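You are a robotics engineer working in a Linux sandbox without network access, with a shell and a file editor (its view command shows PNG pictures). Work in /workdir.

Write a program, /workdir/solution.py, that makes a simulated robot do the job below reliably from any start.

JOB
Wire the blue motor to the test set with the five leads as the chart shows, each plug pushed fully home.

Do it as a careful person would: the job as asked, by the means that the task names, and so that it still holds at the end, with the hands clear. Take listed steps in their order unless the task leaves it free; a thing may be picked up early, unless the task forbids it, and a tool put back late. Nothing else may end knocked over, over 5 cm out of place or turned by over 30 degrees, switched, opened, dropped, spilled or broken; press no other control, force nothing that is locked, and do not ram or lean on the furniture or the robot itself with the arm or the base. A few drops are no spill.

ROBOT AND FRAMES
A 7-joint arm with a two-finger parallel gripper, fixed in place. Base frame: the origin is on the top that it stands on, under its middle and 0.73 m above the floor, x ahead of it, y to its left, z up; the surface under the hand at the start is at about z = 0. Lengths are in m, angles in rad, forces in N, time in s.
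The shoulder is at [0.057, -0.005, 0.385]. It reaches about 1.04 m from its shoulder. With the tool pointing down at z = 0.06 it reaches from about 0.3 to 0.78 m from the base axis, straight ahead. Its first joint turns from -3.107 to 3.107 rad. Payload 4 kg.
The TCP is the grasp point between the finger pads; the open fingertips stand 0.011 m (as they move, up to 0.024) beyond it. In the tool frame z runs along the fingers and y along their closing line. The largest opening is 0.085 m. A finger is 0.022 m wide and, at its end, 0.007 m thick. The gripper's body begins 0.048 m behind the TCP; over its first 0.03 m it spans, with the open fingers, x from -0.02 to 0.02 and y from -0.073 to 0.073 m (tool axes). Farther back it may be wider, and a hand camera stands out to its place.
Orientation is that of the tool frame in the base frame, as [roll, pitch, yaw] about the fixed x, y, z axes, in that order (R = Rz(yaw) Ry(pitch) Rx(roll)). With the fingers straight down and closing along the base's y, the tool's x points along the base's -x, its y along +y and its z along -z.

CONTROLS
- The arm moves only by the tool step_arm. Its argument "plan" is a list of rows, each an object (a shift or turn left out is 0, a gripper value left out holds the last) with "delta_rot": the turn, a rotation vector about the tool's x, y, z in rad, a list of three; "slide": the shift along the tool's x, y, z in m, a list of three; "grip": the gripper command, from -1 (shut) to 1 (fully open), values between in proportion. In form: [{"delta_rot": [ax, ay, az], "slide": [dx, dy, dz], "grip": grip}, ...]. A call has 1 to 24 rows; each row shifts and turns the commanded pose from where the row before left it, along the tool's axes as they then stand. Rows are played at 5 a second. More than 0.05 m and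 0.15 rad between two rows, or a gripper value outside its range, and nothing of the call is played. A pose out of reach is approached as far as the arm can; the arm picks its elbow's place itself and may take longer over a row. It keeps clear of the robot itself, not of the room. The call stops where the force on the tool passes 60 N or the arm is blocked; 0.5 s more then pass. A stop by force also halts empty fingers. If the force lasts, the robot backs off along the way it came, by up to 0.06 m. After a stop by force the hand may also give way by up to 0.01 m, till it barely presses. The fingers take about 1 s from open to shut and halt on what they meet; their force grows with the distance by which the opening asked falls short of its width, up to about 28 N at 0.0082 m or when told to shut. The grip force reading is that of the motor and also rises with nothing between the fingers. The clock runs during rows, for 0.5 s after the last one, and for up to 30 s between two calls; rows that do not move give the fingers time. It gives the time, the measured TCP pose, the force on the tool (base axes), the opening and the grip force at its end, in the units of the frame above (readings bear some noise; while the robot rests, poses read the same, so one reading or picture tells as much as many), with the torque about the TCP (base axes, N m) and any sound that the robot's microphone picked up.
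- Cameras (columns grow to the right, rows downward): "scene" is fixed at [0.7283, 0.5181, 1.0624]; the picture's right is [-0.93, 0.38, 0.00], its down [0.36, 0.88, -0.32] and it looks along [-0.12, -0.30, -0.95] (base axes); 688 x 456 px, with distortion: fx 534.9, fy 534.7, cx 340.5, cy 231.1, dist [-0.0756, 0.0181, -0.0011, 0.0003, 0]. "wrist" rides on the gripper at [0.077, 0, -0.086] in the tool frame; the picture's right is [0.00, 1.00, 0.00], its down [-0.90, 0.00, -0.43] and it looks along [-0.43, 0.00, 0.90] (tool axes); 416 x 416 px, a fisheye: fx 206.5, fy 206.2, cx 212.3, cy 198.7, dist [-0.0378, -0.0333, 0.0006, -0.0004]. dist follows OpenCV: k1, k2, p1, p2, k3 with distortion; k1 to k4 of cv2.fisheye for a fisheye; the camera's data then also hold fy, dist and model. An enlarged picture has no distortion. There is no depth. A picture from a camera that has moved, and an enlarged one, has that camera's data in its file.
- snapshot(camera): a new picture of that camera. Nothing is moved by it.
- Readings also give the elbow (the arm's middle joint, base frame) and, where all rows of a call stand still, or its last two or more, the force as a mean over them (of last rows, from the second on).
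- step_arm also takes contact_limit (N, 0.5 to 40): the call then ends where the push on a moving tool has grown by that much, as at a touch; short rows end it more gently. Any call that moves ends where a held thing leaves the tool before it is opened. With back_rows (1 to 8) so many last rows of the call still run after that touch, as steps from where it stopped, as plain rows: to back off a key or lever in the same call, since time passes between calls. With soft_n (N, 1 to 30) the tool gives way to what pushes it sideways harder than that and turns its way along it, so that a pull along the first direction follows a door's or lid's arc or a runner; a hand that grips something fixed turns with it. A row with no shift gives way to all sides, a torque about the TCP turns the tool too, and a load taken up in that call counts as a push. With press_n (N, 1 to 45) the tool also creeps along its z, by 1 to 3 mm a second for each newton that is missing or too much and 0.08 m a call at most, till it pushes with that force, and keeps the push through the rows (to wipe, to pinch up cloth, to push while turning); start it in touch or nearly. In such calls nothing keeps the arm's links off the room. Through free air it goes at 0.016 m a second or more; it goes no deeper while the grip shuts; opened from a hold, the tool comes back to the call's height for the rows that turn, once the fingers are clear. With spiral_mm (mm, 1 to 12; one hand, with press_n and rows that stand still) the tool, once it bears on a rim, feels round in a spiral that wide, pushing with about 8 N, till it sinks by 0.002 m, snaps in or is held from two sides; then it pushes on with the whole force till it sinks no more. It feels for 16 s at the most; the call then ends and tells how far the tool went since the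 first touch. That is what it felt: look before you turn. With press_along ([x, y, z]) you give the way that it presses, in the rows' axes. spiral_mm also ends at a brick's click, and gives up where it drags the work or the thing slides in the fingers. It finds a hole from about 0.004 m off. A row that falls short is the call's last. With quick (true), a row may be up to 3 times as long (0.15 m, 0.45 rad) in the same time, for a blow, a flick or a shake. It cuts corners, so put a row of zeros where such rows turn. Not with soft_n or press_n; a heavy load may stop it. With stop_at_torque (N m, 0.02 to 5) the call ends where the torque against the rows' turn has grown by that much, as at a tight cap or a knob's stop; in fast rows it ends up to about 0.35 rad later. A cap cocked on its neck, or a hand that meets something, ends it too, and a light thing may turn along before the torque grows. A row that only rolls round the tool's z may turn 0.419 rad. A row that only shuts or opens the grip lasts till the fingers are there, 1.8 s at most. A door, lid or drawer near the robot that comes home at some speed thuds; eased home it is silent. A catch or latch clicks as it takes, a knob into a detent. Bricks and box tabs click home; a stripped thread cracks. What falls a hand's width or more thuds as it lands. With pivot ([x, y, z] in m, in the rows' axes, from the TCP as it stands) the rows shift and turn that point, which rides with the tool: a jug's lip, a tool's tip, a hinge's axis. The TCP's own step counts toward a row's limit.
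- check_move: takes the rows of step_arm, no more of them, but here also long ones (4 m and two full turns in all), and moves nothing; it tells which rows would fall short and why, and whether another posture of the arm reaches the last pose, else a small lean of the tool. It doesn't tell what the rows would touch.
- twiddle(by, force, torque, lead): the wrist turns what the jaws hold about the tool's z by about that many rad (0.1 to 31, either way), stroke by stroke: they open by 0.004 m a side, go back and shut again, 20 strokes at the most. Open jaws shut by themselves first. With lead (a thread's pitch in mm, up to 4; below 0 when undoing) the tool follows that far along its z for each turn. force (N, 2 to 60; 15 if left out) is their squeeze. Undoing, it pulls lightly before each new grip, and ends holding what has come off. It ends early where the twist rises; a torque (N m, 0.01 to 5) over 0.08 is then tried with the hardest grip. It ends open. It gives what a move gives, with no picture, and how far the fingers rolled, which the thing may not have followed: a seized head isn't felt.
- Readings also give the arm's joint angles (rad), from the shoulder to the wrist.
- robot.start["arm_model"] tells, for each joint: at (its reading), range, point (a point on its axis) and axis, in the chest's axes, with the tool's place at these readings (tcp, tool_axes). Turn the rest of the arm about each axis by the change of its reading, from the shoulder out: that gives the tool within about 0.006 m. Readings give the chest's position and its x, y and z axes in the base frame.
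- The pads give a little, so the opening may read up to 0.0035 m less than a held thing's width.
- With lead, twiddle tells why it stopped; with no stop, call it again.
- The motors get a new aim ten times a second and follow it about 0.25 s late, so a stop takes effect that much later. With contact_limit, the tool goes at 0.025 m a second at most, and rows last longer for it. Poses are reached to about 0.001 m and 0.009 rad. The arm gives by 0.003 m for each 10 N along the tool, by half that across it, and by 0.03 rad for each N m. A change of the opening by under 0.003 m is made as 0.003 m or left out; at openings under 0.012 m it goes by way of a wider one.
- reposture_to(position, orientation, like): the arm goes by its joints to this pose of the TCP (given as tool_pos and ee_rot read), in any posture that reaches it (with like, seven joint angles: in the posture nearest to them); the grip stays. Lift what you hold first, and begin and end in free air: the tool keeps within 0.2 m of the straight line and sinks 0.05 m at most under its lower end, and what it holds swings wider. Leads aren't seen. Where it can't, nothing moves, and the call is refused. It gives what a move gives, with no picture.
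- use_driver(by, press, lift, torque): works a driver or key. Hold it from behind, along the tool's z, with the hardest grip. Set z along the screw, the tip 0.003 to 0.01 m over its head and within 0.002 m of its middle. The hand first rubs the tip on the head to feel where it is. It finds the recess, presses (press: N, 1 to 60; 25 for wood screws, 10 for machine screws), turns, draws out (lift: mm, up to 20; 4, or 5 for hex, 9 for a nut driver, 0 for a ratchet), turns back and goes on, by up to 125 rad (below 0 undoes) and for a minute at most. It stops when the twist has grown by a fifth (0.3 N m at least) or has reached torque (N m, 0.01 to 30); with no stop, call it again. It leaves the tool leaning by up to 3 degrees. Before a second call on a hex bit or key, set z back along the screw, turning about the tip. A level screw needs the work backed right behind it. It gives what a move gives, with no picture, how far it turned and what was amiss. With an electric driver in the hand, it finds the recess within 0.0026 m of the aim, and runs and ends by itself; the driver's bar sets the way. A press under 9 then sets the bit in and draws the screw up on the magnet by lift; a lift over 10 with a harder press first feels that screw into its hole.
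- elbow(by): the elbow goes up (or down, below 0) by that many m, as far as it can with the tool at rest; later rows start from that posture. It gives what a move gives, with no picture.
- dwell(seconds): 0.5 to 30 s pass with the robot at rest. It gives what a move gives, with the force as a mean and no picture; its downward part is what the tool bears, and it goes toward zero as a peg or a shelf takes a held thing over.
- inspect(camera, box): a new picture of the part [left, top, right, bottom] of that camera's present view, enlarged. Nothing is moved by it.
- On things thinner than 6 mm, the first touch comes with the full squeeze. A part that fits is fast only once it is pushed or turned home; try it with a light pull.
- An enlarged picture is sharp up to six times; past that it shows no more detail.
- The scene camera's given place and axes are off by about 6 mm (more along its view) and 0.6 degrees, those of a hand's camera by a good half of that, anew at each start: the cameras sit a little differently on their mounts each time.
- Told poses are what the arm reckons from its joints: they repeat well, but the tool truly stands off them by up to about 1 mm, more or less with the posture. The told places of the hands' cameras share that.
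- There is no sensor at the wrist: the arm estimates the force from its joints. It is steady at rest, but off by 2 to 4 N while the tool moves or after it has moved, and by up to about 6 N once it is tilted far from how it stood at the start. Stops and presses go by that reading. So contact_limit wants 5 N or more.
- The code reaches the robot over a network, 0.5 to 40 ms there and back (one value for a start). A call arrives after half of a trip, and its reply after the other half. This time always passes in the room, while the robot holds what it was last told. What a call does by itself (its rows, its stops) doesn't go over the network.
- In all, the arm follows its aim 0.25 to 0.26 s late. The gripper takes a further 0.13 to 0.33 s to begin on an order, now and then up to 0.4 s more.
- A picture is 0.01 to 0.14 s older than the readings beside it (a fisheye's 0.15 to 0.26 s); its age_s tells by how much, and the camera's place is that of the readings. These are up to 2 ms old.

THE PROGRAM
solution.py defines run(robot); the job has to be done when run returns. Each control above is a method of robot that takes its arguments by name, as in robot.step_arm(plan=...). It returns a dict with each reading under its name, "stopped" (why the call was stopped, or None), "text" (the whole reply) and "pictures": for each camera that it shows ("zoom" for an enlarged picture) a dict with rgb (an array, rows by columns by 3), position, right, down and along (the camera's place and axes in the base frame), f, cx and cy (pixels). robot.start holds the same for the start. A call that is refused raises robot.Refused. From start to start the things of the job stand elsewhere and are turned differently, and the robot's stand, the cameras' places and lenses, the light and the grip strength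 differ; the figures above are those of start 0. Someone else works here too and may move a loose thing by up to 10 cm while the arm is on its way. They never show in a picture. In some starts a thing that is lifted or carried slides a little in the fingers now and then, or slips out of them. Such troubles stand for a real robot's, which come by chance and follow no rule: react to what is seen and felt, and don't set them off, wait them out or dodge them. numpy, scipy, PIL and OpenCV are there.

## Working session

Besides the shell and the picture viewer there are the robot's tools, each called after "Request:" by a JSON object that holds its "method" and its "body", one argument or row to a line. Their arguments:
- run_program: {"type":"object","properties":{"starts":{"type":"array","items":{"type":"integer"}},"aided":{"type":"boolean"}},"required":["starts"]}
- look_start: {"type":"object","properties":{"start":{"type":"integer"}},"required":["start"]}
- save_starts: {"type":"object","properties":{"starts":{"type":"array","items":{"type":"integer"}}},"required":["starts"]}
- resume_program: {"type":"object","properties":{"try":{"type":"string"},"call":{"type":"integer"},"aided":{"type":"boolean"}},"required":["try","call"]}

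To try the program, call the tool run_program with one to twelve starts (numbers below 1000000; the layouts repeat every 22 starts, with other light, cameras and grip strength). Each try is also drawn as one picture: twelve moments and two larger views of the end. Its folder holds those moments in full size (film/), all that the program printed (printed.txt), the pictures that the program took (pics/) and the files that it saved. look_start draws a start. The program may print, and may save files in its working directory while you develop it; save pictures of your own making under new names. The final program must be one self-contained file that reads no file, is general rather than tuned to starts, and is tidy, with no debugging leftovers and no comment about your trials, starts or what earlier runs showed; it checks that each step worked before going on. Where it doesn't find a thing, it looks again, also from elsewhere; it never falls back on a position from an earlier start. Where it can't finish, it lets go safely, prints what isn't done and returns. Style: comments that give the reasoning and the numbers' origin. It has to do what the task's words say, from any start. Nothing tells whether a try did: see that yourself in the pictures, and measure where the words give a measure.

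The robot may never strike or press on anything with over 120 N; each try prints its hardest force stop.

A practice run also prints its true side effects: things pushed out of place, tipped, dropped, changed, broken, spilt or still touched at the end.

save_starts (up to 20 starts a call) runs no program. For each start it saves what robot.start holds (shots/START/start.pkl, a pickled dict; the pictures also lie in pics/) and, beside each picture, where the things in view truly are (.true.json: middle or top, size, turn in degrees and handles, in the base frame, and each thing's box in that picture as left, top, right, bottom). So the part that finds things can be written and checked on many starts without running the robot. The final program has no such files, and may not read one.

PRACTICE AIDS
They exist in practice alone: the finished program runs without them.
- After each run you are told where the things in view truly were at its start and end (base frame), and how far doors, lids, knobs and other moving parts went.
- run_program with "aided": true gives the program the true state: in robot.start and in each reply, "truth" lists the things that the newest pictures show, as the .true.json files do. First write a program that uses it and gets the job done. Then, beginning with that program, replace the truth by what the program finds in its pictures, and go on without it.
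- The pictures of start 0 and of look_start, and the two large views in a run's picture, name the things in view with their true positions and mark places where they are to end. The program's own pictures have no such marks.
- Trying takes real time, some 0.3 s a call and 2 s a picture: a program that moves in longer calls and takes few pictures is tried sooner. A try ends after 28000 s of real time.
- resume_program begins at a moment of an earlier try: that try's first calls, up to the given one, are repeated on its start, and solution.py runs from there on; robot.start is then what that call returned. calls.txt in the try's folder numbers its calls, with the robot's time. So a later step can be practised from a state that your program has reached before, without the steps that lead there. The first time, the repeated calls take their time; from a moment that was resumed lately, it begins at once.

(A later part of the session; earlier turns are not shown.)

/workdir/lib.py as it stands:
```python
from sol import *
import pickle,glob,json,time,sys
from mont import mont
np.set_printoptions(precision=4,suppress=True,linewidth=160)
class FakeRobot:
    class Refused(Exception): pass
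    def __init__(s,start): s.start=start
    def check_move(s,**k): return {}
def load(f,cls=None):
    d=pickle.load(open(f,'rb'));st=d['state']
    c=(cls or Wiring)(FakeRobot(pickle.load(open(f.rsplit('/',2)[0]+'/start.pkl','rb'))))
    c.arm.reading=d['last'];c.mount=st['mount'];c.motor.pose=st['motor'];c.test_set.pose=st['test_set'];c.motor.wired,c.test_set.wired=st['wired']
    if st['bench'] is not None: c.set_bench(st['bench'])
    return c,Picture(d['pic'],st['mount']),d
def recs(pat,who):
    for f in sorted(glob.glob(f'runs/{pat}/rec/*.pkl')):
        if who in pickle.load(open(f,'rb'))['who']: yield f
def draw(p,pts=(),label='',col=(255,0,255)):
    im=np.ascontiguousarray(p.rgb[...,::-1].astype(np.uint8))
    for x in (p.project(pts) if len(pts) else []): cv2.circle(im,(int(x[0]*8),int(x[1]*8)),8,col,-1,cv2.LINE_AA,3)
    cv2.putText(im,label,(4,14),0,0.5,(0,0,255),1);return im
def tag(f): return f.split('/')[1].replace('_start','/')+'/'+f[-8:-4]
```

```bash
cd /workdir && cat src/e_job.py
```

```text
# ---------------------------------------------------------------- the job

HOVER = 0.045           # height above a grip for the last look
LOOK_GAP = 0.04         # the fingers leave the plug and its surroundings in view
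HIGH = PIN + 0.095      # height above a seat at which the pin passes over the arches of seated cables
OVER = PIN + 0.06       # height above a seat from which the rings are measured
BACK_OFF = frame((0, 0, -0.04))     # along the fingers, this takes the pads off a seated plug


class Grip:
    """A way to take a lying plug, or a piece of its cable.

    The pads meet it `back` behind its front face, tilted by `tilt` toward the camera's
    side (the pin's, unless `flip`) and rolled by `roll` about the plug.  They open to
    `gap`, and their lowest corner comes down to `floor` above the bench.
    """

    def __init__(self, back, gap, tilt=np.pi / 2 - SLANT, roll=0.0, flip=False, floor=0.0):
        self.back, self.gap, self.tilt, self.roll, self.flip, self.floor = back, gap, tilt, roll, flip, floor

    def pose(self, plug):
        sink = (plug[2, 3] - self.floor - (self.gap / 2 + PAD_THICK) * abs(np.sin(self.roll))) / np.cos(self.roll)
        # The plug's axis cuts a chord off the pad's lowest corner; its middle is the grip point.
        slope = np.tan(max(self.tilt, 1e-3))
        ahead = (min(sink / slope, 2 * PAD_HALF) - sink * slope) / 2
        point = np.array([-PAD_HALF, 0, TIP_Z]) + turn([0, -self.tilt, 0]) @ (ahead, 0, -sink)
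        rotation = turn(plug[:3, 2] * self.roll) @ hand_rotation(bearing(plug[:3, 2]) + np.pi * self.flip, self.tilt)
        return frame(apply(plug, (0, 0, -self.back)) - rotation @ point, rotation)

    def along(self):
        """The stretch of the plug beside which the pads are lower than a cable's top."""
        reach = 0.0055 if self.tilt > 0.5 else PAD_HALF
        return -self.back + np.linspace(-reach, reach, 12)

    def lands_free(self, plug):
        """Whether the pads come down on bare bench, and shut without catching a cable."""
        across = np.arange(plug.pose[2, 3] + 0.0025, self.gap / 2 + PAD_THICK + 0.0005, 0.001)
        return plug.view.clutter(plug.pose, np.r_[across, -across], self.along(), but=plug.colour) < 0.85

    def is_crossed(self, plug):
        """Whether another cable lies across the plug just there."""
        return plug.view.clutter(plug.pose, (-0.003, 0.0, 0.003), self.along(), but=plug.colour) > 0.85


# Grips from which a plug can go straight into its socket.  Nearer than 0.018 m to the
# front the pads would meet the panel, farther than 0.024 m they would leave the body.
FINE_GRIPS = [Grip(back, gap) for gap in (0.022, 0.018) for back in (0.021, 0.024, 0.018)]
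# Grips that only serve to move a plug to a bare spot, the best first.  A tilt adds reach,
# a roll leans the hand off a device, and a floor keeps the pads above cables.
TILTS = ((0, False), (20, False), (0, True), (20, True), (35, False), (48, False), (35, True))
BODY_GRIPS = [Grip(back, 0.018, rad(tilt), rad(roll), flip, floor)
              for rolls, floor in (((0,), 0.0), ((12, -12), 0.0), ((0,), 0.0045))
              for tilt, flip in TILTS for back in (0.015, 0.023, 0.008) for roll in rolls if tilt <= 20 or not floor]
CABLE_GRIPS = [Grip(0.0, 0.013, rad(tilt), flip=flip) for tilt, flip in TILTS[:5]]


class Wiring(Cell):
    def __init__(self, robot):
        super().__init__(robot)
        self.trail = []         # while a lead is held: the poses that lead back to where it lay
        self.misses = []        # tool poses of grips that didn't work

    def has_missed(self, pose):
        return any(distance < 0.007 and angle < 0.2 for distance, angle in (apart(pose, miss) for miss in self.misses))

    def tether_allows(self, colour, points, length):
        """Whether the points are in reach of that much cable from the lead's seated plug, if it has one."""
        tops = [apply(device.socket(name), UP * (BODY + TAPER)) for device in self.devices
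                for name, wired in device.wired.items() if wired == colour]
        # The bends at both ends and round the devices take up 0.08 m.
        return np.all([np.linalg.norm(points - top, axis=-1) < length - 0.08 for top in tops], axis=0)

    def neighbours_clear(self, grip, plug):
        """The least distance from the hand, in the grip's pose, to other loose plugs."""
        boxes = [box for other in self.loose if np.linalg.norm(other.middle - plug[:3, 3]) < 0.15
                 for box in other.boxes()]
        return hand_clearance(boxes, [grip.pose(plug)], grip.gap).min() if boxes else 1.0

    def descent(self, grip, plug):
        """The way down to a grip and the hand's least distance to the devices on it."""
        pose = grip.pose(plug)
        way = [aloft(pose), shifted(pose, UP * HOVER), pose]
        boxes = self.obstacles()
        return way, min(hand_clearance(boxes, in_steps(way[0], way[1:2]), LOOK_GAP).min(),
                        hand_clearance(boxes, in_steps(way[1], way[2:], step=0.015), grip.gap).min())

    def seats(self, device, socket, held):
        """The plug's poses at home, with the tool's, in which the hand clears seated plugs.

        The hand always leans back: at the front or sides its camera would hook a cable.
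        """
        for lean in rad([-90, -75, -105, -60, -120, -45]):
            home = device.socket(socket) @ frame(rotation=hand_rotation(lean, 0))
            seat = home @ inverse(held)
            way = in_steps(shifted(seat, UP * OVER), [seat, seat @ BACK_OFF], step=0.01)
            if hand_clearance(self.obstacles() + [BENCH], way, 0.02).min() > 0.001:
                yield lean, seat

    def sweep(self, device, seat):
        """Poses with the pin just clear of the panel, from behind the socket to before it.

        Seated cables arch over their neighbours, and would get pinched under a plug that
        came straight down.  Coming from behind, the plug pushes them away to the front.
        """
        poses = [shifted(seat, UP * (PIN + 0.002) + device.pose[:3, 1] * v) for v in (-0.025, -0.018, -0.01, 0, 0.009)]
        free = np.minimum(*(hand_clearance(self.obstacles(), [shifted(pose, UP * z) for pose in poses], 0.013)
                            for z in (0.0, OVER - PIN)))
        return [pose for pose, room in zip(poses, free) if room > 0.003] or poses[3:4]

    def carries(self, start, device, seat, held):
        """Ways from a grip to above a seat; the plug comes in from the front, trailing its cable."""
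        lift, behind = shifted(start, UP * 0.03), self.sweep(device, seat)[0]
        front = shifted(seat, UP * HIGH + device.pose[:3, 1] * 0.09)
        for swing, rise in ((0.5, 0.6), (0.2, 0.85), (0.0, 0.85), (0.2, 1.2)):
            middle = frame(blend(lift, front, 0.6)[:3, 3], blend(lift, front, swing)[:3, :3])
            middle[2, 3] = lift[2, 3] + rise * (front[2, 3] - lift[2, 3])
            way = [lift, middle, front, raised_to(behind, front[2, 3]), raised_to(behind, seat[2, 3] + OVER)]
            poses = in_steps(lift, way[1:], step=0.02)
            tips = np.array([apply(pose @ held, (0, 0, PIN)) for pose in poses])
            if min(hand_clearance(self.obstacles(), poses, 0.013).min(), clearance(self.obstacles(), tips).min()) > 0.003:
                yield way

    def routes(self, grip, plug, device, socket):
        """Whole ways from above a plug to its socket, each with the hand's lean and the carry."""
        down = self.descent(grip, plug)[0]
        held = inverse(down[-1]) @ plug
        for lean, seat in self.seats(device, socket, held):
            for carry in itertools.islice(self.carries(down[-1], device, seat, held), 2):
                yield down + carry + [self.sweep(device, seat)[0], seat, seat @ BACK_OFF], lean, carry

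    def approach(self, plug, device, socket, just_laid):
        """Go above the plug in a posture that does for the whole way to the socket.

        Returns the grip, the hand's lean at the socket and the carry, or None.
        """
        def suits(grip):
            # Where the plug was just laid, what looks like a cable beside it hangs in the air.
            # A neighbour that is brushed by a millimetre just rolls aside.
            return ((just_laid or grip.lands_free(plug) and not grip.is_crossed(plug))
                    and not self.has_missed(grip.pose(plug.pose))
                    and self.neighbours_clear(grip, plug.pose) > -0.001 and self.descent(grip, plug.pose)[1] > 0.005)

        grip = next(filter(suits, sorted(FINE_GRIPS, key=lambda grip: not grip.lands_free(plug))), None)
        if not grip:
            self.debug("nogrip", [(int(g.lands_free(plug)), int(g.is_crossed(plug)), round(1000 * self.neighbours_clear(g, plug.pose)), round(1000 * self.descent(g, plug.pose)[1])) for g in FINE_GRIPS[3:4]])
            return None
        routes = list(self.routes(grip, plug.pose, device, socket))
        for least in (0.55, 0.3, 0.0):
            for way, lean, carry in routes:
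                if self.arm.travel(way, self.obstacles() + [BENCH], least):
                    return grip, lean, carry
        self.debug("noroute", len(routes))
        return None

    def look_again(self, plug, grip):
        """From above the plug: go down till the camera is close, and tell exactly where the plug is."""
        self.arm.open_to(LOOK_GAP)
        self.arm.move([shifted(grip.pose(plug.pose), UP * HOVER)])
        self.arm.rest()
        seen = self.look_closer(plug)
        if not seen or np.linalg.norm(seen.middle - plug.middle) > 0.008 or abs(wrap(seen.yaw - plug.yaw)) > 0.25:
            raise Trouble(f"the {plug.colour} plug is not where it was")
        return seen

    def pick_up(self, plug, grip):
        """From above a plug or a piece of cable: go down and shut.  Returns its pose in the hand."""
        arm, pose = self.arm, grip.pose(plug.pose)
        self.misses.append(pose)
        arm.open_to(grip.gap)
        arm.move([shifted(pose, UP * 0.03)])
        arm.settle_at(shifted(pose, UP * 0.016))
        # A touch on the bench fixes the plug's depth in the pads better than the told pose does.
        arm.attempt([shifted(pose, -UP * (0.0 if grip.floor else 0.004))], step=0.004, contact_limit=7)
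        if arm.pose[2, 3] - pose[2, 3] > 0.0028:
            raise Trouble("the fingers landed on something")
        arm.open_to(0)
        self.trail = [arm.pose]
        if abs(arm.gap - 2 * plug.pose[2, 3]) > 0.002:
            raise Trouble(f"the fingers didn't get the {plug.colour} lead alone")
        self.misses.pop()
        return inverse(pose) @ plug.pose

    def carry(self, way):
        self.trail += way
        self.arm.move(way, step=0.025, angle=0.1)

    def put_down(self, pose):
        """Lower what is held to the pose, let go and lift the fingers off it."""
        self.arm.attempt([shifted(pose, UP * 0.001)], step=0.005, contact_limit=7)
        self.arm.open_to(self.arm.gap + 0.009)
        self.trail = []
        self.arm.attempt([shifted(self.arm.pose, UP * 0.03)], step=0.015)

    def bare_spots(self, plug, device, socket):
        """Poses near the plug from which it could go straight to its socket, the best first."""
        way_out = bearing(self.bench[:3, 0]) + (np.pi if device is self.motor else 0)
        shifts = np.arange(-0.2, 0.201, 0.01)
        trials = np.array(list(itertools.product(shifts, shifts, rad([0, 15, -15, 30, -30]))))
        fronts = apply(flat_frame(*plug.pose[:3, 3], way_out), trials * (1, 1, 0))
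        pins = np.c_[np.cos(way_out + trials[:, 2]), np.sin(way_out + trials[:, 2]), np.zeros(len(trials))]
        # The pads need 0.02 m to each side of the body, the pin and the tail half as much.
        along, need = np.array([(0.012, 0.01), (-0.008, 0.017), (-0.02, 0.021), (-0.032, 0.019), (-0.05, 0.008)]).T
        points = fronts[:, None] + along[:, None] * pins[:, None]
        spare = (self.overview.bare_radius(points, plug.colour) - need).min(1)
        inland = -self.on_bench(points)[..., 1].max(1)
        # Sideways is best: forward drags the cable, and back lays it in loops.  Every grip
        # reaches from 0.33 to 0.76 m.
        radius = np.linalg.norm(fronts, axis=1)
        merit = (np.minimum(spare, 0.012) - 0.08 * np.hypot(1.2 * trials[:, 0], trials[:, 1]) - 0.008 * np.abs(trials[:, 2])
                 + 0.15 * np.minimum(inland, 0.09) - 0.05 * np.abs(radius - np.clip(radius, 0.33, 0.76)))
        allowed = ((spare > -0.003) & (inland > 0.045) & self.tether_allows(plug.colour, points[:, -1], CABLE_LENGTH)
                   & (np.hypot(*trials[:, :2].T) + 0.05 * np.abs(trials[:, 2]) > 0.015))
        grip, judged = FINE_GRIPS[0], []
        for i in np.flatnonzero(allowed)[np.argsort(-merit[allowed])]:
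            spot = lying_plug(*fronts[i, :2], way_out + trials[i, 2])
            if (all(np.linalg.norm(fronts[i] - other) > 0.035 for other in judged)
                    and hand_clearance(self.obstacles(), [grip.pose(spot)], LOOK_GAP).min() > 0.018):
                judged.append(fronts[i])
                if any(self.arm.best_merit(way, self.obstacles() + [BENCH]) > 0.25
                       for way, _, _ in self.routes(grip, spot, device, socket)):
                    yield spot

    def holds(self, plug):
        """Ways to take a lead in order to move its plug, the surest first.

        Each is a grip, what it takes, and how far that lies behind the plug's front.
        """
        def risk(hold):
            grip, piece, back = hold
            return (max(0.0, 0.001 - self.neighbours_clear(grip, piece.pose)) / 0.001 + 3 * grip.is_crossed(piece)
                    + (1 + 4 * grip.tilt if grip.floor else 3 * (not grip.lands_free(piece)))
                    + 4 * self.has_missed(grip.pose(piece.pose)) + 5 * back * (1 + 2 * grip.tilt))

        def feasible(hold):
            way, room = self.descent(hold[0], hold[1].pose)
            return room > 0.004 and self.arm.best_merit(way, self.obstacles() + [BENCH]) > 0

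        holds = sorted(((grip, plug, 0.0) for grip in BODY_GRIPS), key=risk)
        yield from filter(feasible, [hold for hold in holds if risk(hold) < 2])
        holds = [hold for hold in holds if risk(hold) >= 2]
        holds += [(grip, piece, back) for back, piece in self.look_along(plug)[1::2] for grip in CABLE_GRIPS]
        yield from filter(feasible, sorted(holds, key=risk))

    def moves_aside(self, plug, spots):
        """Plans that bring a plug to one of the spots: the grip, what it takes, the way down and the way on."""
        for grip, piece, back in self.holds(plug):
            down = self.descent(grip, piece.pose)[0]
            for spot in spots:
                end = grip.pose(spot @ frame((piece.pose[2, 3] - spot[2, 3], 0, -back)))
                if back:
                    # Hanging by its cable the plug touches down pin first, and is laid as the hand goes back.
                    over = shifted(end, UP * (back + PIN) + spot[:3, 2] * (back + PIN))
                    way = [shifted(down[-1], UP * 0.02), raised_to(blend(down[-1], over, 0.5), over[2, 3] + 0.015),
                           shifted(over, UP * 0.01), shifted(end, UP * 0.015)]
                else:
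                    # The last bit goes pin first, which lays the cable straight behind the plug.
                    way = [shifted(down[-1], UP * 0.025), shifted(end, UP * 0.025 - spot[:3, 2] * 0.02), shifted(end, UP * 0.01)]
                if (hand_clearance(self.obstacles(), in_steps(way[0], way[1:] + [end], step=0.02), grip.gap).min() > 0.004
                        and (not back or self.tether_allows(plug.colour, over[:3, 3], CABLE_LENGTH + 0.06 - back))):
                    yield grip, piece, down, way + [end]

    def move_aside(self, plug, spots):
        """Lay a plug at one of the spots."""
        for grip, piece, down, way in self.moves_aside(plug, list(itertools.islice(spots, 4))):
            if self.arm.travel(down + way, self.obstacles() + [BENCH]):
                self.debug("rough", vars(grip), self.on_bench([plug.pose[:3, 3], piece.pose[:3, 3], way[-1][:3, 3]])[:, :2].round(2).tolist())
                self.pick_up(self.look_again(plug, grip) if piece is plug else piece, grip)
                self.misses.append(down[-1])
                self.carry(way[:-1])
                self.put_down(way[-1])
                self.misses.pop()
                return
        raise Trouble(f"there is no way to get at the {plug.colour} plug")

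    def held_pose(self, held):
        """The plug's pose in the hand, as the camera sees it now."""
        plug = self.arm.pose @ held
        picture = self.enlarge(apply(plug, plug_patch((-0.012, 0.012), (-BODY - 0.012, PIN + 0.004))))
        return inverse(self.arm.pose) @ fit_held(picture, plug)

    def remeasure(self, device, socket):
        """Correct the device's pose by its free rings, seen in the posture in which the plug goes in."""
        free = sorted((name for name in device.sockets if name not in device.wired),
                      key=lambda name: np.linalg.norm(np.subtract(device.sockets[name], device.sockets[socket])))
        picture, rings = self.read_rings(device, 0.005, free[:3])
        if not rings:
            raise Trouble(f"the sockets of the {device.name} are not where they were")
        pose, misfit = fit_panel(picture, device, rings, np.array([0.003, 0.003, 0.0005, 0.001, 0.001, 0.005]))
        if misfit > 0.0004:
            raise Trouble(f"the sockets of the {device.name} don't fit their pattern")
        self.debug("rings", list(rings), device.socket(socket), pose @ frame((*device.sockets[socket], 0)))
        device.pose = pose

    def enter(self, device, seat):
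        """Put the pin into the hole; `seat` is the tool's pose with the plug home."""
        arm = self.arm

        def depth():
            return PIN + seat[2, 3] - arm.pose[2, 3]

        sweep = self.sweep(device, seat)
        arm.move([shifted(sweep[0], UP * 0.008)], step=0.015)
        arm.attempt([sweep[0], sweep[-1]], step=0.005, contact_limit=8)
        arm.settle_at(shifted(seat, UP * (PIN + 0.003)))
        # The pin slides in for 0.009 m against 6 N at most, so more force means it is on the rim.
        arm.attempt([shifted(seat, UP * (PIN - 0.008))], step=0.002, contact_limit=10)
        if depth() < 0.002:
            self.debug("spiral", round(depth(), 4))
            arm.play([{}] * 3, press_n=10, spiral_mm=5, press_along=(arm.pose[:3, :3].T @ -UP).tolist())
        if depth() < 0.002 or arm.gap < 0.011:
            raise Trouble("the pin didn't find the hole")

    def push(self, goal, force=28):
        """Push down, past the goal if need be; returns how far above it the tool has stopped."""
        arm = self.arm
        # The catch takes about 18 N, and the outstretched arm gives by up to 0.015 m under 30 N.
        arm.attempt([shifted(arm.pose, UP * (goal[2, 3] - force / 1400 - arm.pose[2, 3]))], step=0.002, contact_limit=force)
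        return arm.pose[2, 3] - goal[2, 3]

    def press_shoulder(self, home, seat):
        """Push a standing plug by its shoulder, and feel whether that ends as low as it is at home."""
        arm = self.arm
        # The pads' lowest corners, 0.009 m apart, touch the shoulder's cone 0.0022 m above the body.
        goal = frame(apply(home, (0, 0, -BODY - 0.0022)) - seat[:3, :3] @ (PAD_HALF, 0, TIP_Z), seat[:3, :3])
        arm.open_to(0.022)
        arm.move([raised_to(arm.pose, goal[2, 3] + 0.009)], step=0.01)
        for pushes in range(4):
            arm.settle_at(shifted(goal, UP * 0.009))
            arm.open_to(0.009)
            short = self.push(goal, force=7)
            self.debug("touch", round(short * 1000, 1))
            if pushes and abs(short) < 0.0015 or short < -0.003 or pushes == 3:
                return abs(short) < 0.0015
            arm.open_to(0)
            self.push(goal)
            arm.open_to(0.013)

    def push_home(self, home, seat, meant):
        """Push the entered plug to its stop, and let go; `meant` is its pose in a fresh grip."""
        arm = self.arm
        short = self.push(seat)
        snapped = "snap" in arm.reading["text"]
        self.debug("push", snapped, round(short * 1000, 1))
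        # A tool that stops low has slid down the plug; one that stops high has met something.
        if not (snapped and abs(short) < 0.0013) and not self.press_shoulder(home, seat):
            arm.open_to(0.022)
            arm.move([shifted(home @ inverse(meant), UP * 0.004)], step=0.005)
            arm.open_to(0)
            raise Trouble("the plug didn't go home")
        arm.open_to(0.022)
        self.trail = []

    def wire(self, plug, device, socket, grip, lean, carry):
        """From above a plug: take it to its socket and push it home."""
        arm = self.arm
        meant = self.pick_up(self.look_again(plug, grip), grip)
        self.carry(carry)
        arm.rest()
        self.remeasure(device, socket)
        held = self.held_pose(meant)
        self.debug("over", meant, held)
        home = device.socket(socket) @ frame(rotation=hand_rotation(lean, 0))
        seat = home @ inverse(held)
        self.enter(device, seat)
        self.push_home(home, seat, meant)
        device.wired[socket] = plug.colour
        arm.attempt([arm.pose @ BACK_OFF], step=0.02)

    def recover(self):
        """Take a lead that is still held back to where it lay, and free the hand."""
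        arm = self.arm
        if self.trail and arm.gap > 0.002:
            nearest = int(np.argmin([apart(arm.pose, pose)[0] for pose in self.trail]))
            if nearest > 0:
                arm.attempt([shifted(arm.pose, UP * 0.025)], step=0.005)     # a pin comes out of its hole straight
                arm.attempt(self.trail[nearest:0:-1], step=0.025, angle=0.1)
            self.put_down(self.trail[0])
        self.trail = []
        self.rise()

    def connect(self, colour, device, socket):
        """Get a plug of that colour into the socket, in as many attempts as are worth making."""
        just_laid = False
        for _ in range(7):
            self.debug("=====", colour, device.name)
            try:
                plug = self.find_plug(colour, device)
                plan = self.approach(plug, device, socket, just_laid)
                if plan:
                    self.wire(plug, device, socket, *plan)
                    return
                self.move_aside(plug, self.bare_spots(plug, device, socket))
                just_laid = True
            except Trouble as trouble:
                self.debug("TROUBLE", trouble)
                just_laid = False
                self.recover()

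    def last_look(self):
        for device in self.devices:
            middle = apply(device.pose, (*np.mean(list(device.sockets.values()), axis=0), 0.015))
            for side, tilt in ((-90, 0), (90, 0), (-70, 0)):
                side = bearing(device.pose[:3, 0]) + rad(side)
                if self.go_to(view_pose(middle, 0.26, side + rad(swing), rad(tilt), rad(-8)) for swing in (0, 30, -30)):
                    self.enlarge(np.array([apply(device.socket(name), [(-0.012, -0.012, 0), (0.012, 0.012, 0.045)]) for name in device.sockets]).reshape(-1, 3))

    def work(self):
        self.survey()
        self.measure_edge()
        # Lead by lead: a cable that is fast at both ends can't be swept away by the next.
        for colour, sockets in CHART.items():
            for device, socket in zip(self.devices, sockets[::-1]):
                self.connect(colour, device, socket)
        self.last_look()
        self.rise()

    def debug(self, *a):
        pass
```

```bash
cd /workdir && cat src/c_plugs.py
```

```text
# ---------------------------------------------------------------- finding plugs

# Hue (degrees) and strength of each lead's colour, as log ratios to the grey bench;
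# in these terms light and colour cast drop out.
TINTS = {"red": (1, 0.75), "yellow": (56, 0.85), "green": (131, 0.43), "blue": (-143, 0.71)}
BODY_MIDDLE = np.array([0.0, 0.0, -BODY / 2])


def ramp(value, zero, one):
    return np.clip((value - zero) / (one - zero), 0, 1).astype(np.float32)


def plug_patch(across, along):
    """Points in a plug's middle plane, in its frame."""
    return np.array([(0, y, z) for z in along for y in across])


def hidden(eye, points, boxes):
    """Which of the points lie behind one of the boxes."""
    covered = np.zeros(np.shape(points)[:-1], bool)
    for box in boxes:
        start = apply(inverse(box.pose), eye)
        sight = apply(inverse(box.pose), points) - start + 1e-9
        a, b = (-box.half - start) / sight, (box.half - start) / sight
        covered |= np.maximum(np.minimum(a, b).max(-1), 0) < np.minimum(np.maximum(a, b).min(-1), 1)
    return covered


def climb(score, reach, rounds):
    """The small motion (shifts, rotation vector) with the best score, on ever finer grids."""
    reach = np.array(reach, float)
    grid = np.array(list(itertools.product(*[np.linspace(-1, 1, 5) if r else [0] for r in reach])))
    best = np.zeros(6)
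    for level in range(rounds):
        trials = best + grid * reach / 2 ** level
        best = trials[score(trials).argmax()]
    return best


def moved(plug, changes, points):
    """Points of a plug, for each of several small motions about its body's middle."""
    turned = (points - BODY_MIDDLE) @ turn(changes[:, 3:]).transpose(0, 2, 1)
    return apply(plug, turned + BODY_MIDDLE + changes[:, None, :3])


def after(plug, change):
    return plug @ frame(BODY_MIDDLE) @ nudge(change) @ frame(-BODY_MIDDLE)


def outline(plug, eye, side_length):
    """Points on the body's edges as seen from `eye`, and directions across them.

    These are its sides for `side_length` from the front, its front rim and its rear rim.
    """
    eye = apply(inverse(plug), eye)
    angles = np.arange(8) * np.pi / 4 + np.pi / 8
    angles = angles[np.argsort(wrap(angles - bearing(eye)))]
    corners = np.c_[np.cos(angles), np.sin(angles), np.zeros(8)] * PLUG_RADIUS / np.cos(np.pi / 8)
    aside = wrap(bearing((eye - corners).T) - bearing(eye))
    first, last = aside.argmax(), aside.argmin()
    across = np.cross(UP, eye) / np.hypot(*eye[:2])
    sides = [corners[k] - UP * back for k in (first, last) for back in np.arange(0.002, side_length, 0.0015)]
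    near, far = corners[first:last + 1], np.vstack([corners[last:], corners[:first + 1]])
    # From behind, the near half of the front rim is the outline; from in front, the far half.
    rims = [a + part * (b - a) for rim in (near if eye[2] < 0 else far, near - UP * BODY)
            for a, b in zip(rim, rim[1:]) for part in np.linspace(0.1, 0.9, 5)]
    return np.array(sides + rims), np.array([across] * len(sides) + [UP] * len(rims))


def edge_strengths(picture, plug, side_length, width):
    """A function that tells, for small motions of the plug, the contrast at each outline point."""
    points, across = outline(plug, picture.pose[:3, 3], side_length)
    pixel = np.linalg.norm(plug[:3, 3] - picture.pose[:3, 3]) / picture.focal[0]
    width = max(width, 1.5 * pixel)
    smooth = cv2.GaussianBlur(np.sqrt(picture.rgb), (0, 0), 0.6 * width / pixel)

    def strengths(changes):
        one, other = (picture.sample(moved(plug, changes, points + side * width * across), smooth) for side in (-1, 1))
        # The root keeps a few strong foreign edges from outvoting the many right ones.
        return np.sqrt(np.linalg.norm(one - other, axis=2))

    return strengths


def fit_outline(picture, plug, reach, side_length=BODY):
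    """The pose within about `reach` at which the plug's outline lies on the picture's edges."""
    for width, part in ((0.0008, 1.0), (0.0003, 0.3)):
        strengths = edge_strengths(picture, plug, side_length, width)
        plug = after(plug, climb(lambda changes: strengths(changes).sum(1), np.array(reach) * part, 4))
    return plug


def fit_held(picture, plug):
    """Where a plug really is that should be at that pose between the pads.

    The pads leave it free to slide and to swing in their plane.  The camera lies in that
    plane, so it sees the swing only as a change of length.  A shift in depth that explains
    the length puts the pin's tip where the swing does, within a tenth; so shifts will do.
    """
    ray = apply(inverse(plug), picture.pose[:3, 3]) - BODY_MIDDLE
    changes = np.array([np.r_[depth * ray / np.linalg.norm(ray) + UP * along, 0, 0, 0]
                        for depth in np.arange(-0.008, 0.0081, 0.001) for along in np.arange(-0.01, 0.0101, 0.0004)])
    # The sides mirror in the pads, so only their first 0.007 m count.
    rims = edge_strengths(picture, plug, 0.0, 0.0004)(changes).reshape(len(changes), 2, -1).mean(2)
    plug = after(plug, changes[rims.prod(1).argmax()])
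    return fit_outline(picture, plug, (0.001, 0.0008, 0.0005, 0, 0, 0), side_length=0.007)


class Plug:
    """A plug that lies loose, and the view in which it was seen."""

    def __init__(self, colour, pose, likeness, view):
        self.colour, self.pose, self.likeness, self.view = colour, pose, likeness, view
        self.middle = apply(pose, BODY_MIDDLE)
        self.yaw = bearing(pose[:3, 2])

    def boxes(self):
        return [Box(self.pose, (-PLUG_RADIUS, -PLUG_RADIUS, -BODY - 0.002), (PLUG_RADIUS, PLUG_RADIUS, 0)),
                Box(self.pose, (-PLUG_RADIUS, -0.003, -BODY - TAPER), (0.003, 0.003, PIN))]


class BenchView:
    """A picture of the bench, as maps of how much each pixel looks like each lead."""

    def __init__(self, picture, centre, radius, bench, boxes):
        self.picture, self.bench, self.boxes = picture, bench, boxes
        self.grid = plane_grid(frame((*centre[:2], PLUG_RADIUS)), radius, radius, 0.002)
        self.in_sight = self.sees(self.grid)
        # The bench is the lightest large thing there; the floor and shadows are darker.
        colours = picture.sample(self.grid)[self.in_sight]
        colours = colours if len(colours) > 100 else picture.rgb.reshape(-1, 3)
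        colours = colours[np.argsort(colours.sum(1))]
        white = np.median(colours[len(colours) * 7 // 10:len(colours) * 19 // 20], axis=0)
        red, green, blue = np.log((cv2.GaussianBlur(picture.rgb, (0, 0), 0.6) + 4) / (white + 4)).transpose(2, 0, 1)
        tint = (2 * red - green - blue) / np.sqrt(6) + 1j * (green - blue) / np.sqrt(2)
        self.paint = {colour: ramp(np.abs(tint) / strength, 0.25, 0.7)
                      * ramp(np.abs(wrap(np.angle(tint) - rad(hue))), rad(32), rad(18))
                      for colour, (hue, strength) in TINTS.items()}
        # Black is told from shadow by being narrow: darker than all within 0.01 m of it.
        dark = -(red + green + blue) / 3 * ramp(np.abs(tint), 0.33, 0.2)
        width = 2 * round(0.01 * picture.focal[0] / np.linalg.norm(picture.pose[:3, 3] - centre)) + 1
        narrow = cv2.morphologyEx(dark.astype(np.float32), cv2.MORPH_TOPHAT, np.ones((width, width)))
        self.paint["black"] = ramp(narrow, 0.2, 0.75)

    def sees(self, points):
        return self.picture.shows(points) & ~hidden(self.picture.pose[:3, 3], points, self.boxes)

    def shares(self, colour, plug, changes):
        """The share of that colour in the body's two halves, and in four patches round it."""
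        along = np.linspace(-BODY + 0.003, -0.003, 8)
        patches = [plug_patch([y], along) for y in (-0.004, 0.004, -0.0105, 0.0105)]
        patches += [plug_patch([-0.006, -0.005, 0.005, 0.006], z) for z in ((0.005, 0.008), (-0.036, -0.038))]
        paint = self.picture.sample(moved(plug, changes, np.vstack(patches)), self.paint[colour])
        return paint.reshape(len(changes), 6, -1).mean(2)

    def plug_near(self, colour, spot):
        """The likeliest plug of that colour with its body at about the spot."""
        def contrast(changes):
            shares = self.shares(colour, pose, changes)
            return shares[:, :2].mean(1) - shares[:, 2:].mean(1)

        pose = lying_plug(*spot[:2], 0.0) @ frame(-BODY_MIDDLE)
        shifts = np.arange(-0.009, 0.01, 0.003)
        coarse = np.array([(0, y, z, yaw, 0, 0) for y in shifts for z in shifts for yaw in rad(np.arange(0, 180, 15))])
        pose = after(pose, coarse[contrast(coarse).argmax()])
        pose = after(pose, climb(contrast, (0, 0.002, 0.004, 0.15, 0, 0), 3))
        # The colour goes on at the cable's end, and stops at the pin's.
        tail = plug_patch(np.linspace(-0.004, 0.004, 7), -BODY - np.linspace(0.004, 0.028, 9))
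        ends = np.array([np.zeros(6), (0, 0, 0, np.pi, 0, 0)])
        cable = self.picture.sample(moved(pose, ends, tail), self.paint[colour]).reshape(2, 9, 7).max(2).mean(1)
        pose = after(pose, ends[cable.argmax()])
        shares = self.shares(colour, pose, np.zeros((1, 6)))[0]
        return Plug(colour, pose, shares[:2].min() - (shares[2:].max() + shares[2:].mean()) / 2, self)

    def plugs(self):
        """All loose plugs in sight, the likeliest first."""
        found = []
        for colour, paint in self.paint.items():
            top = self.picture.sample(self.grid, paint)
            # Blobs as wide as a plug: blurred by 0.005 m, less blurred by 0.014 m.
            blobs = (cv2.GaussianBlur(top, (0, 0), 2.5) - cv2.GaussianBlur(top, (0, 0), 7)) * self.in_sight
            peaks = (blobs > 0.22) & (blobs == cv2.dilate(blobs, np.ones((7, 7))))
            found += [self.plug_near(colour, spot) for spot in self.grid[peaks][np.argsort(-blobs[peaks])[:16]]]
        plugs = []
        for plug in sorted(found, key=lambda plug: -plug.likeness):
            twin = any(other.colour == plug.colour and np.linalg.norm(other.middle - plug.middle) < 0.035 for other in plugs)
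            if plug.likeness > 0.45 and not twin:
                plugs.append(plug)
        return plugs

    def cable(self, plug):
        """Pieces of a plug's cable, each with its distance from the plug's front, as far as it can be followed."""
        point, heading = apply(plug.pose, (0, 0, -BODY - TAPER)) * (1, 1, 0) + UP * CABLE_RADIUS, plug.yaw + np.pi
        bends, step = rad(np.arange(-42, 43, 6)), 0.008
        for back in np.arange(BODY + TAPER + step, 0.3, step):
            ways = np.c_[np.cos(heading + bends), np.sin(heading + bends), np.zeros(len(bends))]
            # Looking 0.02 m ahead bridges the places where other cables cross it.
            paint = self.picture.sample(point + ways[:, None] * np.linspace(0.003, 0.02, 10)[:, None], self.paint[plug.colour])
            best = (paint.mean(1) - 0.15 * np.abs(bends)).argmax()
            point, heading = point + step * ways[best], heading + bends[best]
            if paint[best].mean() < 0.2 or not self.sees(point):
                return
            yield back, Plug(plug.colour, lying_plug(*point[:2], heading + np.pi, CABLE_RADIUS), paint[best].min(), self)

    def paint_at(self, points, but=None):
        """How much the points look like any lead, or any `but` the one of that colour."""
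        paint = np.max([paint for colour, paint in self.paint.items() if colour != but], 0)
        # Beyond the edge there is only the brown floor.
        return self.picture.sample(points, paint) * (apply(inverse(self.bench), points)[..., 1] < -0.005)

    def clutter(self, plug, across, along, but=None):
        """The most lead colour in a patch given in a lying plug's frame."""
        return self.paint_at(apply(plug, plug_patch(across, along))[None], but).max()

    def bare_radius(self, points, but):
        """How far the bench is seen to be bare round the points, but for one lead."""
        bare = self.in_sight & (self.paint_at(self.grid, but) < 0.4)
        radius = cv2.distanceTransform(np.pad(bare, 1).astype(np.uint8), cv2.DIST_L2, 5) * 0.002
        cells = np.clip(np.round((points - self.grid[0, 0])[..., :2] / 0.002).astype(int) + 1, 0, len(radius) - 1)
        return radius[cells[..., 1], cells[..., 0]]
```

```bash
cd /workdir && cat src/b_see.py; cat ov.py rp.py sub.py summ.py; ls runs | tail -30
```

```text
# ---------------------------------------------------------------- pictures

class Picture:
    """A picture with its camera; `mount` corrects the told camera pose."""

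    def __init__(self, data, mount):
        self.data, self.rgb = data, data["rgb"].astype(np.float32)
        axes = np.array([data["right"], data["down"], data["along"]]).T
        self.told = frame(data["position"], Rotation.from_matrix(axes).as_matrix())
        self.pose = self.told @ mount
        self.focal = np.array([data["f"], data.get("fy", data["f"])])
        self.centre = np.array([data["cx"], data["cy"]])

    def project(self, points):
        local = (np.asarray(points, float) - self.pose[:3, 3]) @ self.pose[:3, :3]
        off_axis = np.hypot(local[..., 0], local[..., 1]) + 1e-9
        angle = np.arctan2(off_axis, local[..., 2])
        # Only the radial terms count here; a fisheye has four, a plain lens two, an enlarged picture none.
        is_fisheye = self.data.get("model") == "fisheye"
        radius = angle if is_fisheye else np.tan(angle)
        radius = radius * np.polyval([*self.data.get("dist", [])[:4 if is_fisheye else 2][::-1], 1], radius ** 2)
        radius = np.where(angle < 1.15, radius, 50.0)      # the lens's circle ends at 66 degrees
        return local[..., :2] * (radius / off_axis)[..., None] * self.focal + self.centre

    def rays(self, pixels):
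        """Directions in the camera's frame; for enlarged pictures, which have no distortion."""
        return np.c_[(pixels - self.centre) / self.focal, np.ones(len(pixels))]

    def shows(self, points):
        pixels = self.project(points)
        return np.all((pixels > 1) & (pixels < np.array(self.rgb.shape[1::-1]) - 2), axis=-1)

    def sample(self, points, image=None):
        """The picture (or an image of its size) at a two-dimensional array of points."""
        pixels = self.project(points).astype(np.float32)
        return cv2.remap(self.rgb if image is None else image, pixels[..., 0], pixels[..., 1], cv2.INTER_LINEAR)


def plane_grid(pose, half_u, half_v, pitch):
    """Points on a frame's x-y plane: columns along its x, rows along its y."""
    u, v = np.meshgrid(*[np.arange(-round(h / pitch), round(h / pitch) + 1) * pitch for h in (half_u, half_v)])
    return apply(pose, np.dstack([u, v, np.zeros_like(u)]))


def meet_plane(camera, rays, plane):
    """Where a camera's rays meet a frame's x-y plane, in that frame."""
    local = inverse(plane) @ camera
    directions = rays @ local[:3, :3].T
    return local[:2, 3] - directions[:, :2] * (local[2, 3] / directions[:, 2:])


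def find_edge(picture, bench):
    """The bench's front edge as a frame with x along it, and its contrast (a log ratio).

    It is the long straight step from light to dark within 0.15 m of the frame `bench`.
    """
    pitch, best = 0.002, (-1.0, None)
    light = np.log(picture.rgb.sum(2) + 12)
    for yaw in rad(np.arange(-16, 16.1, 0.5)):
        middle = bench @ flat_frame(-0.12, 0, 0, yaw)
        grid = plane_grid(middle, 0.42, 0.16, pitch)[:, ::5]
        top = np.where(picture.shows(grid), picture.sample(grid, light), np.nan)
        # The median along the edge passes over plugs, the arm and what stands on the floor.
        steps = np.nan_to_num(top[:-8] + top[2:-6] - top[6:-2] - top[8:]) / 2
        scores = np.median(steps, axis=1) + 0.5 * np.clip(steps, 0, 0.6).mean(1)
        if scores.max() > best[0]:
            best = (scores.max(), middle @ frame((0, (scores.argmax() + 4) * pitch - 0.16, 0)))
    return best


# ---------------------------------------------------------------- finding the panels

PAINT = {"red": (190, 50, 45), "black": (45, 45, 45), "yellow": (220, 190, 45),
         "blue": (50, 90, 180), "green": (60, 140, 70)}


def panel_sketch(device, pitch):
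    """A drawing of a panel from above, with the grid of plane_grid."""
    is_motor = device.name == "motor"
    u, v = plane_grid(frame(), *((0.058, 0.046) if is_motor else (0.114, 0.064)), pitch)[..., :2].transpose(2, 0, 1)

    def patch(u0, v0, half_u, half_v):
        return (np.abs(u - u0) < half_u) & (np.abs(v - v0) < half_v)

    sketch = np.zeros(u.shape + (3,), np.float32)
    if is_motor:
        sketch[:] = (45, 85, 135)
        sketch[patch(0, 0, 0.055, 0.043)] = 60
    else:
        sketch[:] = 200
        for side in (-1, 1):        # the two meters: a dark frame round a light dial
            sketch[patch(side * 0.079, -0.032, 0.028, 0.025)] = 50
            sketch[patch(side * 0.079, -0.036, 0.025, 0.017)] = 205
    for colour, (set_socket, motor_socket) in CHART.items():
        u0, v0 = device.sockets[motor_socket if is_motor else set_socket]
        sketch[np.hypot(u - u0, v - v0) < RING_RADIUS] = 160 if is_motor else PAINT[colour]
    return cv2.GaussianBlur(sketch, (0, 0), 0.8)


def match_panel(picture, device, centre, reach, yaws):
    """The panel's likeliest pose within `reach` of `centre`, and the correlation there."""
    pitch = 0.003
    sketch = panel_sketch(device, pitch)
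    half = reach + 0.13
    top = cv2.GaussianBlur(picture.sample(plane_grid(frame((*centre[:2], device.height)), half, half, pitch / 2)),
                           (0, 0), 1.0)
    size = 2 * round(half / pitch) + 1
    best = (-1.0, None)
    for yaw in yaws:
        axes = 2 * turn(UP * yaw)[:2, :2]
        to_top = np.c_[axes, (len(top) - 1) / 2 - axes @ np.full(2, (size - 1) / 2)]
        turned = cv2.warpAffine(top, to_top, (size, size), flags=cv2.INTER_LINEAR | cv2.WARP_INVERSE_MAP,
                                borderValue=(128, 128, 128))
        # A faint chequer keeps the correlation finite where the picture is blank.
        turned[::2, ::2] += 8
        _, score, _, corner = cv2.minMaxLoc(cv2.matchTemplate(turned, sketch, cv2.TM_CCOEFF_NORMED))
        if score > best[0]:
            middle = (np.array(corner) + (np.array(sketch.shape[1::-1]) - size) / 2) * pitch
            best = (score, flat_frame(*centre[:2], device.height, yaw) @ frame((*middle, 0)))
    return best


def ring_rays(picture, socket, reach):
    """Camera rays to the outer edge of the socket ring within `reach` of a pose, or None."""
    pitch = 0.0004
    if not picture.shows(socket[:3, 3]):
        return None
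    grid = plane_grid(socket, reach + 0.011, reach + 0.011, pitch)
    # Square roots even out the contrast between lit and shaded parts.
    tones = np.sqrt(picture.rgb)
    top = cv2.GaussianBlur(picture.sample(grid, tones), (0, 0), 1.0)
    du, dv = cv2.Sobel(top, cv2.CV_32F, 1, 0), cv2.Sobel(top, cv2.CV_32F, 0, 1)
    # Each place votes with the slope across a circle round it; the sum is taken with
    # its sign, as a ring differs from the panel in the same way all round.
    span = 2 * round(reach / pitch) + 1
    around = np.linspace(0, 2 * np.pi, 48, endpoint=False)
    spokes = np.c_[np.cos(around), np.sin(around)]
    votes = np.zeros((span, span, 3), np.float32)
    for spoke in spokes:
        column, row = np.round((len(top) - span) / 2 + spoke * RING_RADIUS / pitch).astype(int)
        window = np.s_[row:row + span, column:column + span]
        votes += np.clip(spoke[0] * du[window] + spoke[1] * dv[window], -5, 5)
    row, column = np.unravel_index(np.linalg.norm(votes, axis=2).argmax(), (span, span))
    contrast = votes[row, column] / (np.linalg.norm(votes[row, column]) + 1e-6)
    middle = (np.array([column, row]) - (span - 1) / 2) * pitch

    radii = RING_RADIUS + np.linspace(-0.002, 0.002, 41)
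    local = middle + spokes[:, None] * radii[:, None]
    points = apply(socket, np.dstack([local, np.zeros(local.shape[:2])]))
    profile = picture.sample(points) @ contrast
    slope = np.gradient(cv2.GaussianBlur(profile, (0, 1), 2.5), axis=1)
    peak = slope[:, 3:-3].argmax(1) + 3
    before, at, after = (slope[np.arange(len(peak)), peak + k] for k in (-1, 0, 1))
    radius = radii[peak] + 1e-4 * np.clip((after - before) / (2 * (2 * at - before - after) + 1e-6), -1, 1)
    edge = middle + spokes * radius[:, None]
    clear = (at > max(0.5, 0.3 * np.median(at))) & picture.shows(points[:, -1])
    keep = clear
    for tolerance in (0.001, 0.0005, 0.0003):       # shed what doesn't lie on one circle
        if keep.sum() < 26:
            return None
        basis = np.c_[spokes, np.ones(len(spokes))]
        keep = clear & (np.abs(basis @ np.linalg.lstsq(basis[keep], radius[keep], rcond=None)[0] - radius) < tolerance)
    if keep.sum() < 26 or abs(np.mean(radius[keep]) - RING_RADIUS) > 0.0009:
        return None
    return picture.rays(picture.project(apply(socket, np.c_[edge[keep], np.zeros(keep.sum())])))


def find_rings(picture, device, reach):
    rings = {name: ring_rays(picture, device.socket(name), reach) for name in device.sockets if name not in device.wired}
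    return {name: rays for name, rays in rings.items() if rays is not None}


def ring_misfit(camera, panel, sockets, rings):
    return np.concatenate([np.linalg.norm(meet_plane(camera, rays, panel) - sockets[name], axis=1) - RING_RADIUS
                           for name, rays in rings.items()])


def fit_panel(picture, device, rings, slack):
    """The panel pose that puts the rings where they are seen, and the misfit that is left.

    `slack` is how far it may be from the known one: three shifts, three turns.
    """
    def misfit(change):
        return ring_misfit(picture.pose, device.pose @ nudge(change * slack), device.sockets, rings)

    # Edge points are good to 0.0001 m, but neighbours share their errors.
    fit = least_squares(lambda change: np.r_[misfit(change) / 0.0003, change], np.zeros(6), loss="soft_l1")
    return device.pose @ nudge(fit.x * slack), np.sqrt(np.mean(misfit(fit.x) ** 2))


def calibrate(sightings):
    """The camera's mount and the devices' poses that explain all (picture, device, rings)."""
    devices = list(dict.fromkeys(device for _, device, _ in sightings))
    # Scales of the unknowns: the mount is told to about 0.0035 m and 0.006 rad; a device
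    # stands on the bench, or with one side on a cable; told tool poses are good to 0.0005 m.
    mount_scale = np.r_[[0.0035] * 3, [0.006] * 3]
    device_scale = np.array([0.02, 0.02, 0.002, 0.005, 0.01, 0.1])
    view_scale = np.r_[[0.0004] * 3, [0.001] * 3]

    def unpack(x):
        x = x.reshape(-1, 6)
        poses = {device: flat_frame(*device.pose[:2, 3], device.height, bearing(device.pose[:3, 0]))
                 @ nudge(row * device_scale) for device, row in zip(devices, x[1:])}
        return nudge(x[0] * mount_scale), poses, x[1 + len(devices):]

    def misfit(x):
        mount, poses, views = unpack(x)
        return np.concatenate([
            ring_misfit(picture.told @ mount @ nudge(view * view_scale), poses[device], device.sockets, rings) / 0.0003
            for (picture, device, rings), view in zip(sightings, views)] + [x])

    return unpack(least_squares(misfit, np.zeros(6 * (1 + len(devices) + len(sightings)))).x)[:2]
from lib import *
# usage: ov.py run who cols height [from to]
run,who,cols,h=sys.argv[1:5];lo,hi=(int(x) for x in (sys.argv[5:7] or (0,9999)))
ims=[]
for f in sorted(glob.glob(f'runs/{run}/rec/*.pkl')):
    if not lo<=int(f[-8:-4])<=hi: continue
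    d=pickle.load(open(f,'rb'))
    if not any(w in d['who'] for w in who.split(',')): continue
    im=np.ascontiguousarray(d['pic']['rgb'][...,::-1])
    if 'model' in d['pic']: im=np.ascontiguousarray(im[30:290,82:342])
    im=cv2.resize(im,(int(h),int(h)),interpolation=cv2.INTER_AREA if im.shape[0]>int(h) else cv2.INTER_CUBIC)
    cv2.putText(im,f[-8:-4]+' '+d['who'].split('/')[-2][:12],(4,14),0,0.5,(0,0,255),1);ims.append(im)
mont(ims,'v/m.png',int(cols),int(h))
# replay find_plug from records: rp(run, call number of the ===== line)
from lib import *
def rp(run,n,colour,cls=None):
    fs=[f for f in sorted(glob.glob(f'runs/{run}/rec/*.pkl')) if int(f[-8:-4])>n]
    ov=None
    for f in fs:
        who=pickle.load(open(f,'rb'))['who']
        if 'overlook' in who: ov=f
        elif 'find_plug/look_closer' in who:
            c,p,d=load(ov,cls);eye=p.pose[:3,3]
            ray=p.pose[:3,:3]@[0,-np.sin(rad(15)),np.cos(rad(15))];centre=eye-ray*eye[2]/ray[2]
            c.overview=c.bench_view(p,centre,.36);c.loose=c.overview.plugs()
            c2,p2,_=load(f,cls);c.arm.reading=c2.arm.reading;c.enlarge=lambda pts:p2
            mid=p2.pose[:3,3]-p2.pose[:3,2]*p2.pose[2,3]/p2.pose[2,2]
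            plug=min((x for x in c.loose if x.colour==colour),key=lambda x:np.linalg.norm(x.middle-mid))
            c.loose.remove(plug);seen=c.look_closer(plug)
            if seen: return c,seen
def top(c,plug,marks=()):
    mid=c.on_bench(plug.middle);g=plane_grid(c.bench@frame((mid[0],-.16,.004)),.22,.18,.001)[::-1]
    im=np.ascontiguousarray(c.overview.picture.sample(g)[...,::-1].astype(np.uint8))
    px=lambda p:(int((c.on_bench(p)[0]-mid[0]+.22)*1000),int((.02-c.on_bench(p)[1])*1000))
    for m in [plug.pose]+list(marks): cv2.arrowedLine(im,px(apply(m,(0,0,-.04))),px(apply(m,(0,0,.016))),(255,0,255) if m is plug.pose else (255,255,0),1)
    return im
def sub(f,*pairs):
    s=open(f).read()
    for a,b in pairs:
        assert s.count(a)==1,(f,a,s.count(a))
        s=s.replace(a,b)
    open(f,'w').write(s)
def between(f,a,b,new):
    s=open(f).read();assert s.count(a)==1,(a,s.count(a));i=s.index(a);j=s.index(b,i) if b else len(s)
    open(f,'w').write(s[:i]+new+s[j:])
# per run: what the last truth says about the plugs, and device moves
from lib import *
for run in sorted(glob.glob('runs/'+sys.argv[1])):
    seen={};first={};moved=[]
    for f in sorted(glob.glob(run+'/rec/*.pkl')):
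        d=pickle.load(open(f,'rb'))
        for t in d['truth'] or []:
            if t['name'] in('blue motor','motor test set','wiring chart'):
                if t['name'] in seen and np.linalg.norm(np.subtract(t['centre'],seen[t['name']]))>.004: moved.append((f[-8:-4],t['name'],np.round(np.subtract(t['centre'],seen[t['name']]),3).tolist()))
                seen[t['name']]=t['centre']
    print(run[5:],moved)
007_start15
008_start15
009_start15
010_start19
011_start10
012_start0
012_start13
012_start20
012_start5
013_start0
013_start20
014_start0
014_start20
014_start5
015_start22
015_start23
015_start24
015_start25
015_start26
015_start27
015_start28
015_start30
015_start31
015_start33
015_start34
015_start36
016_start22
016_start23
016_start26
016_start28
```

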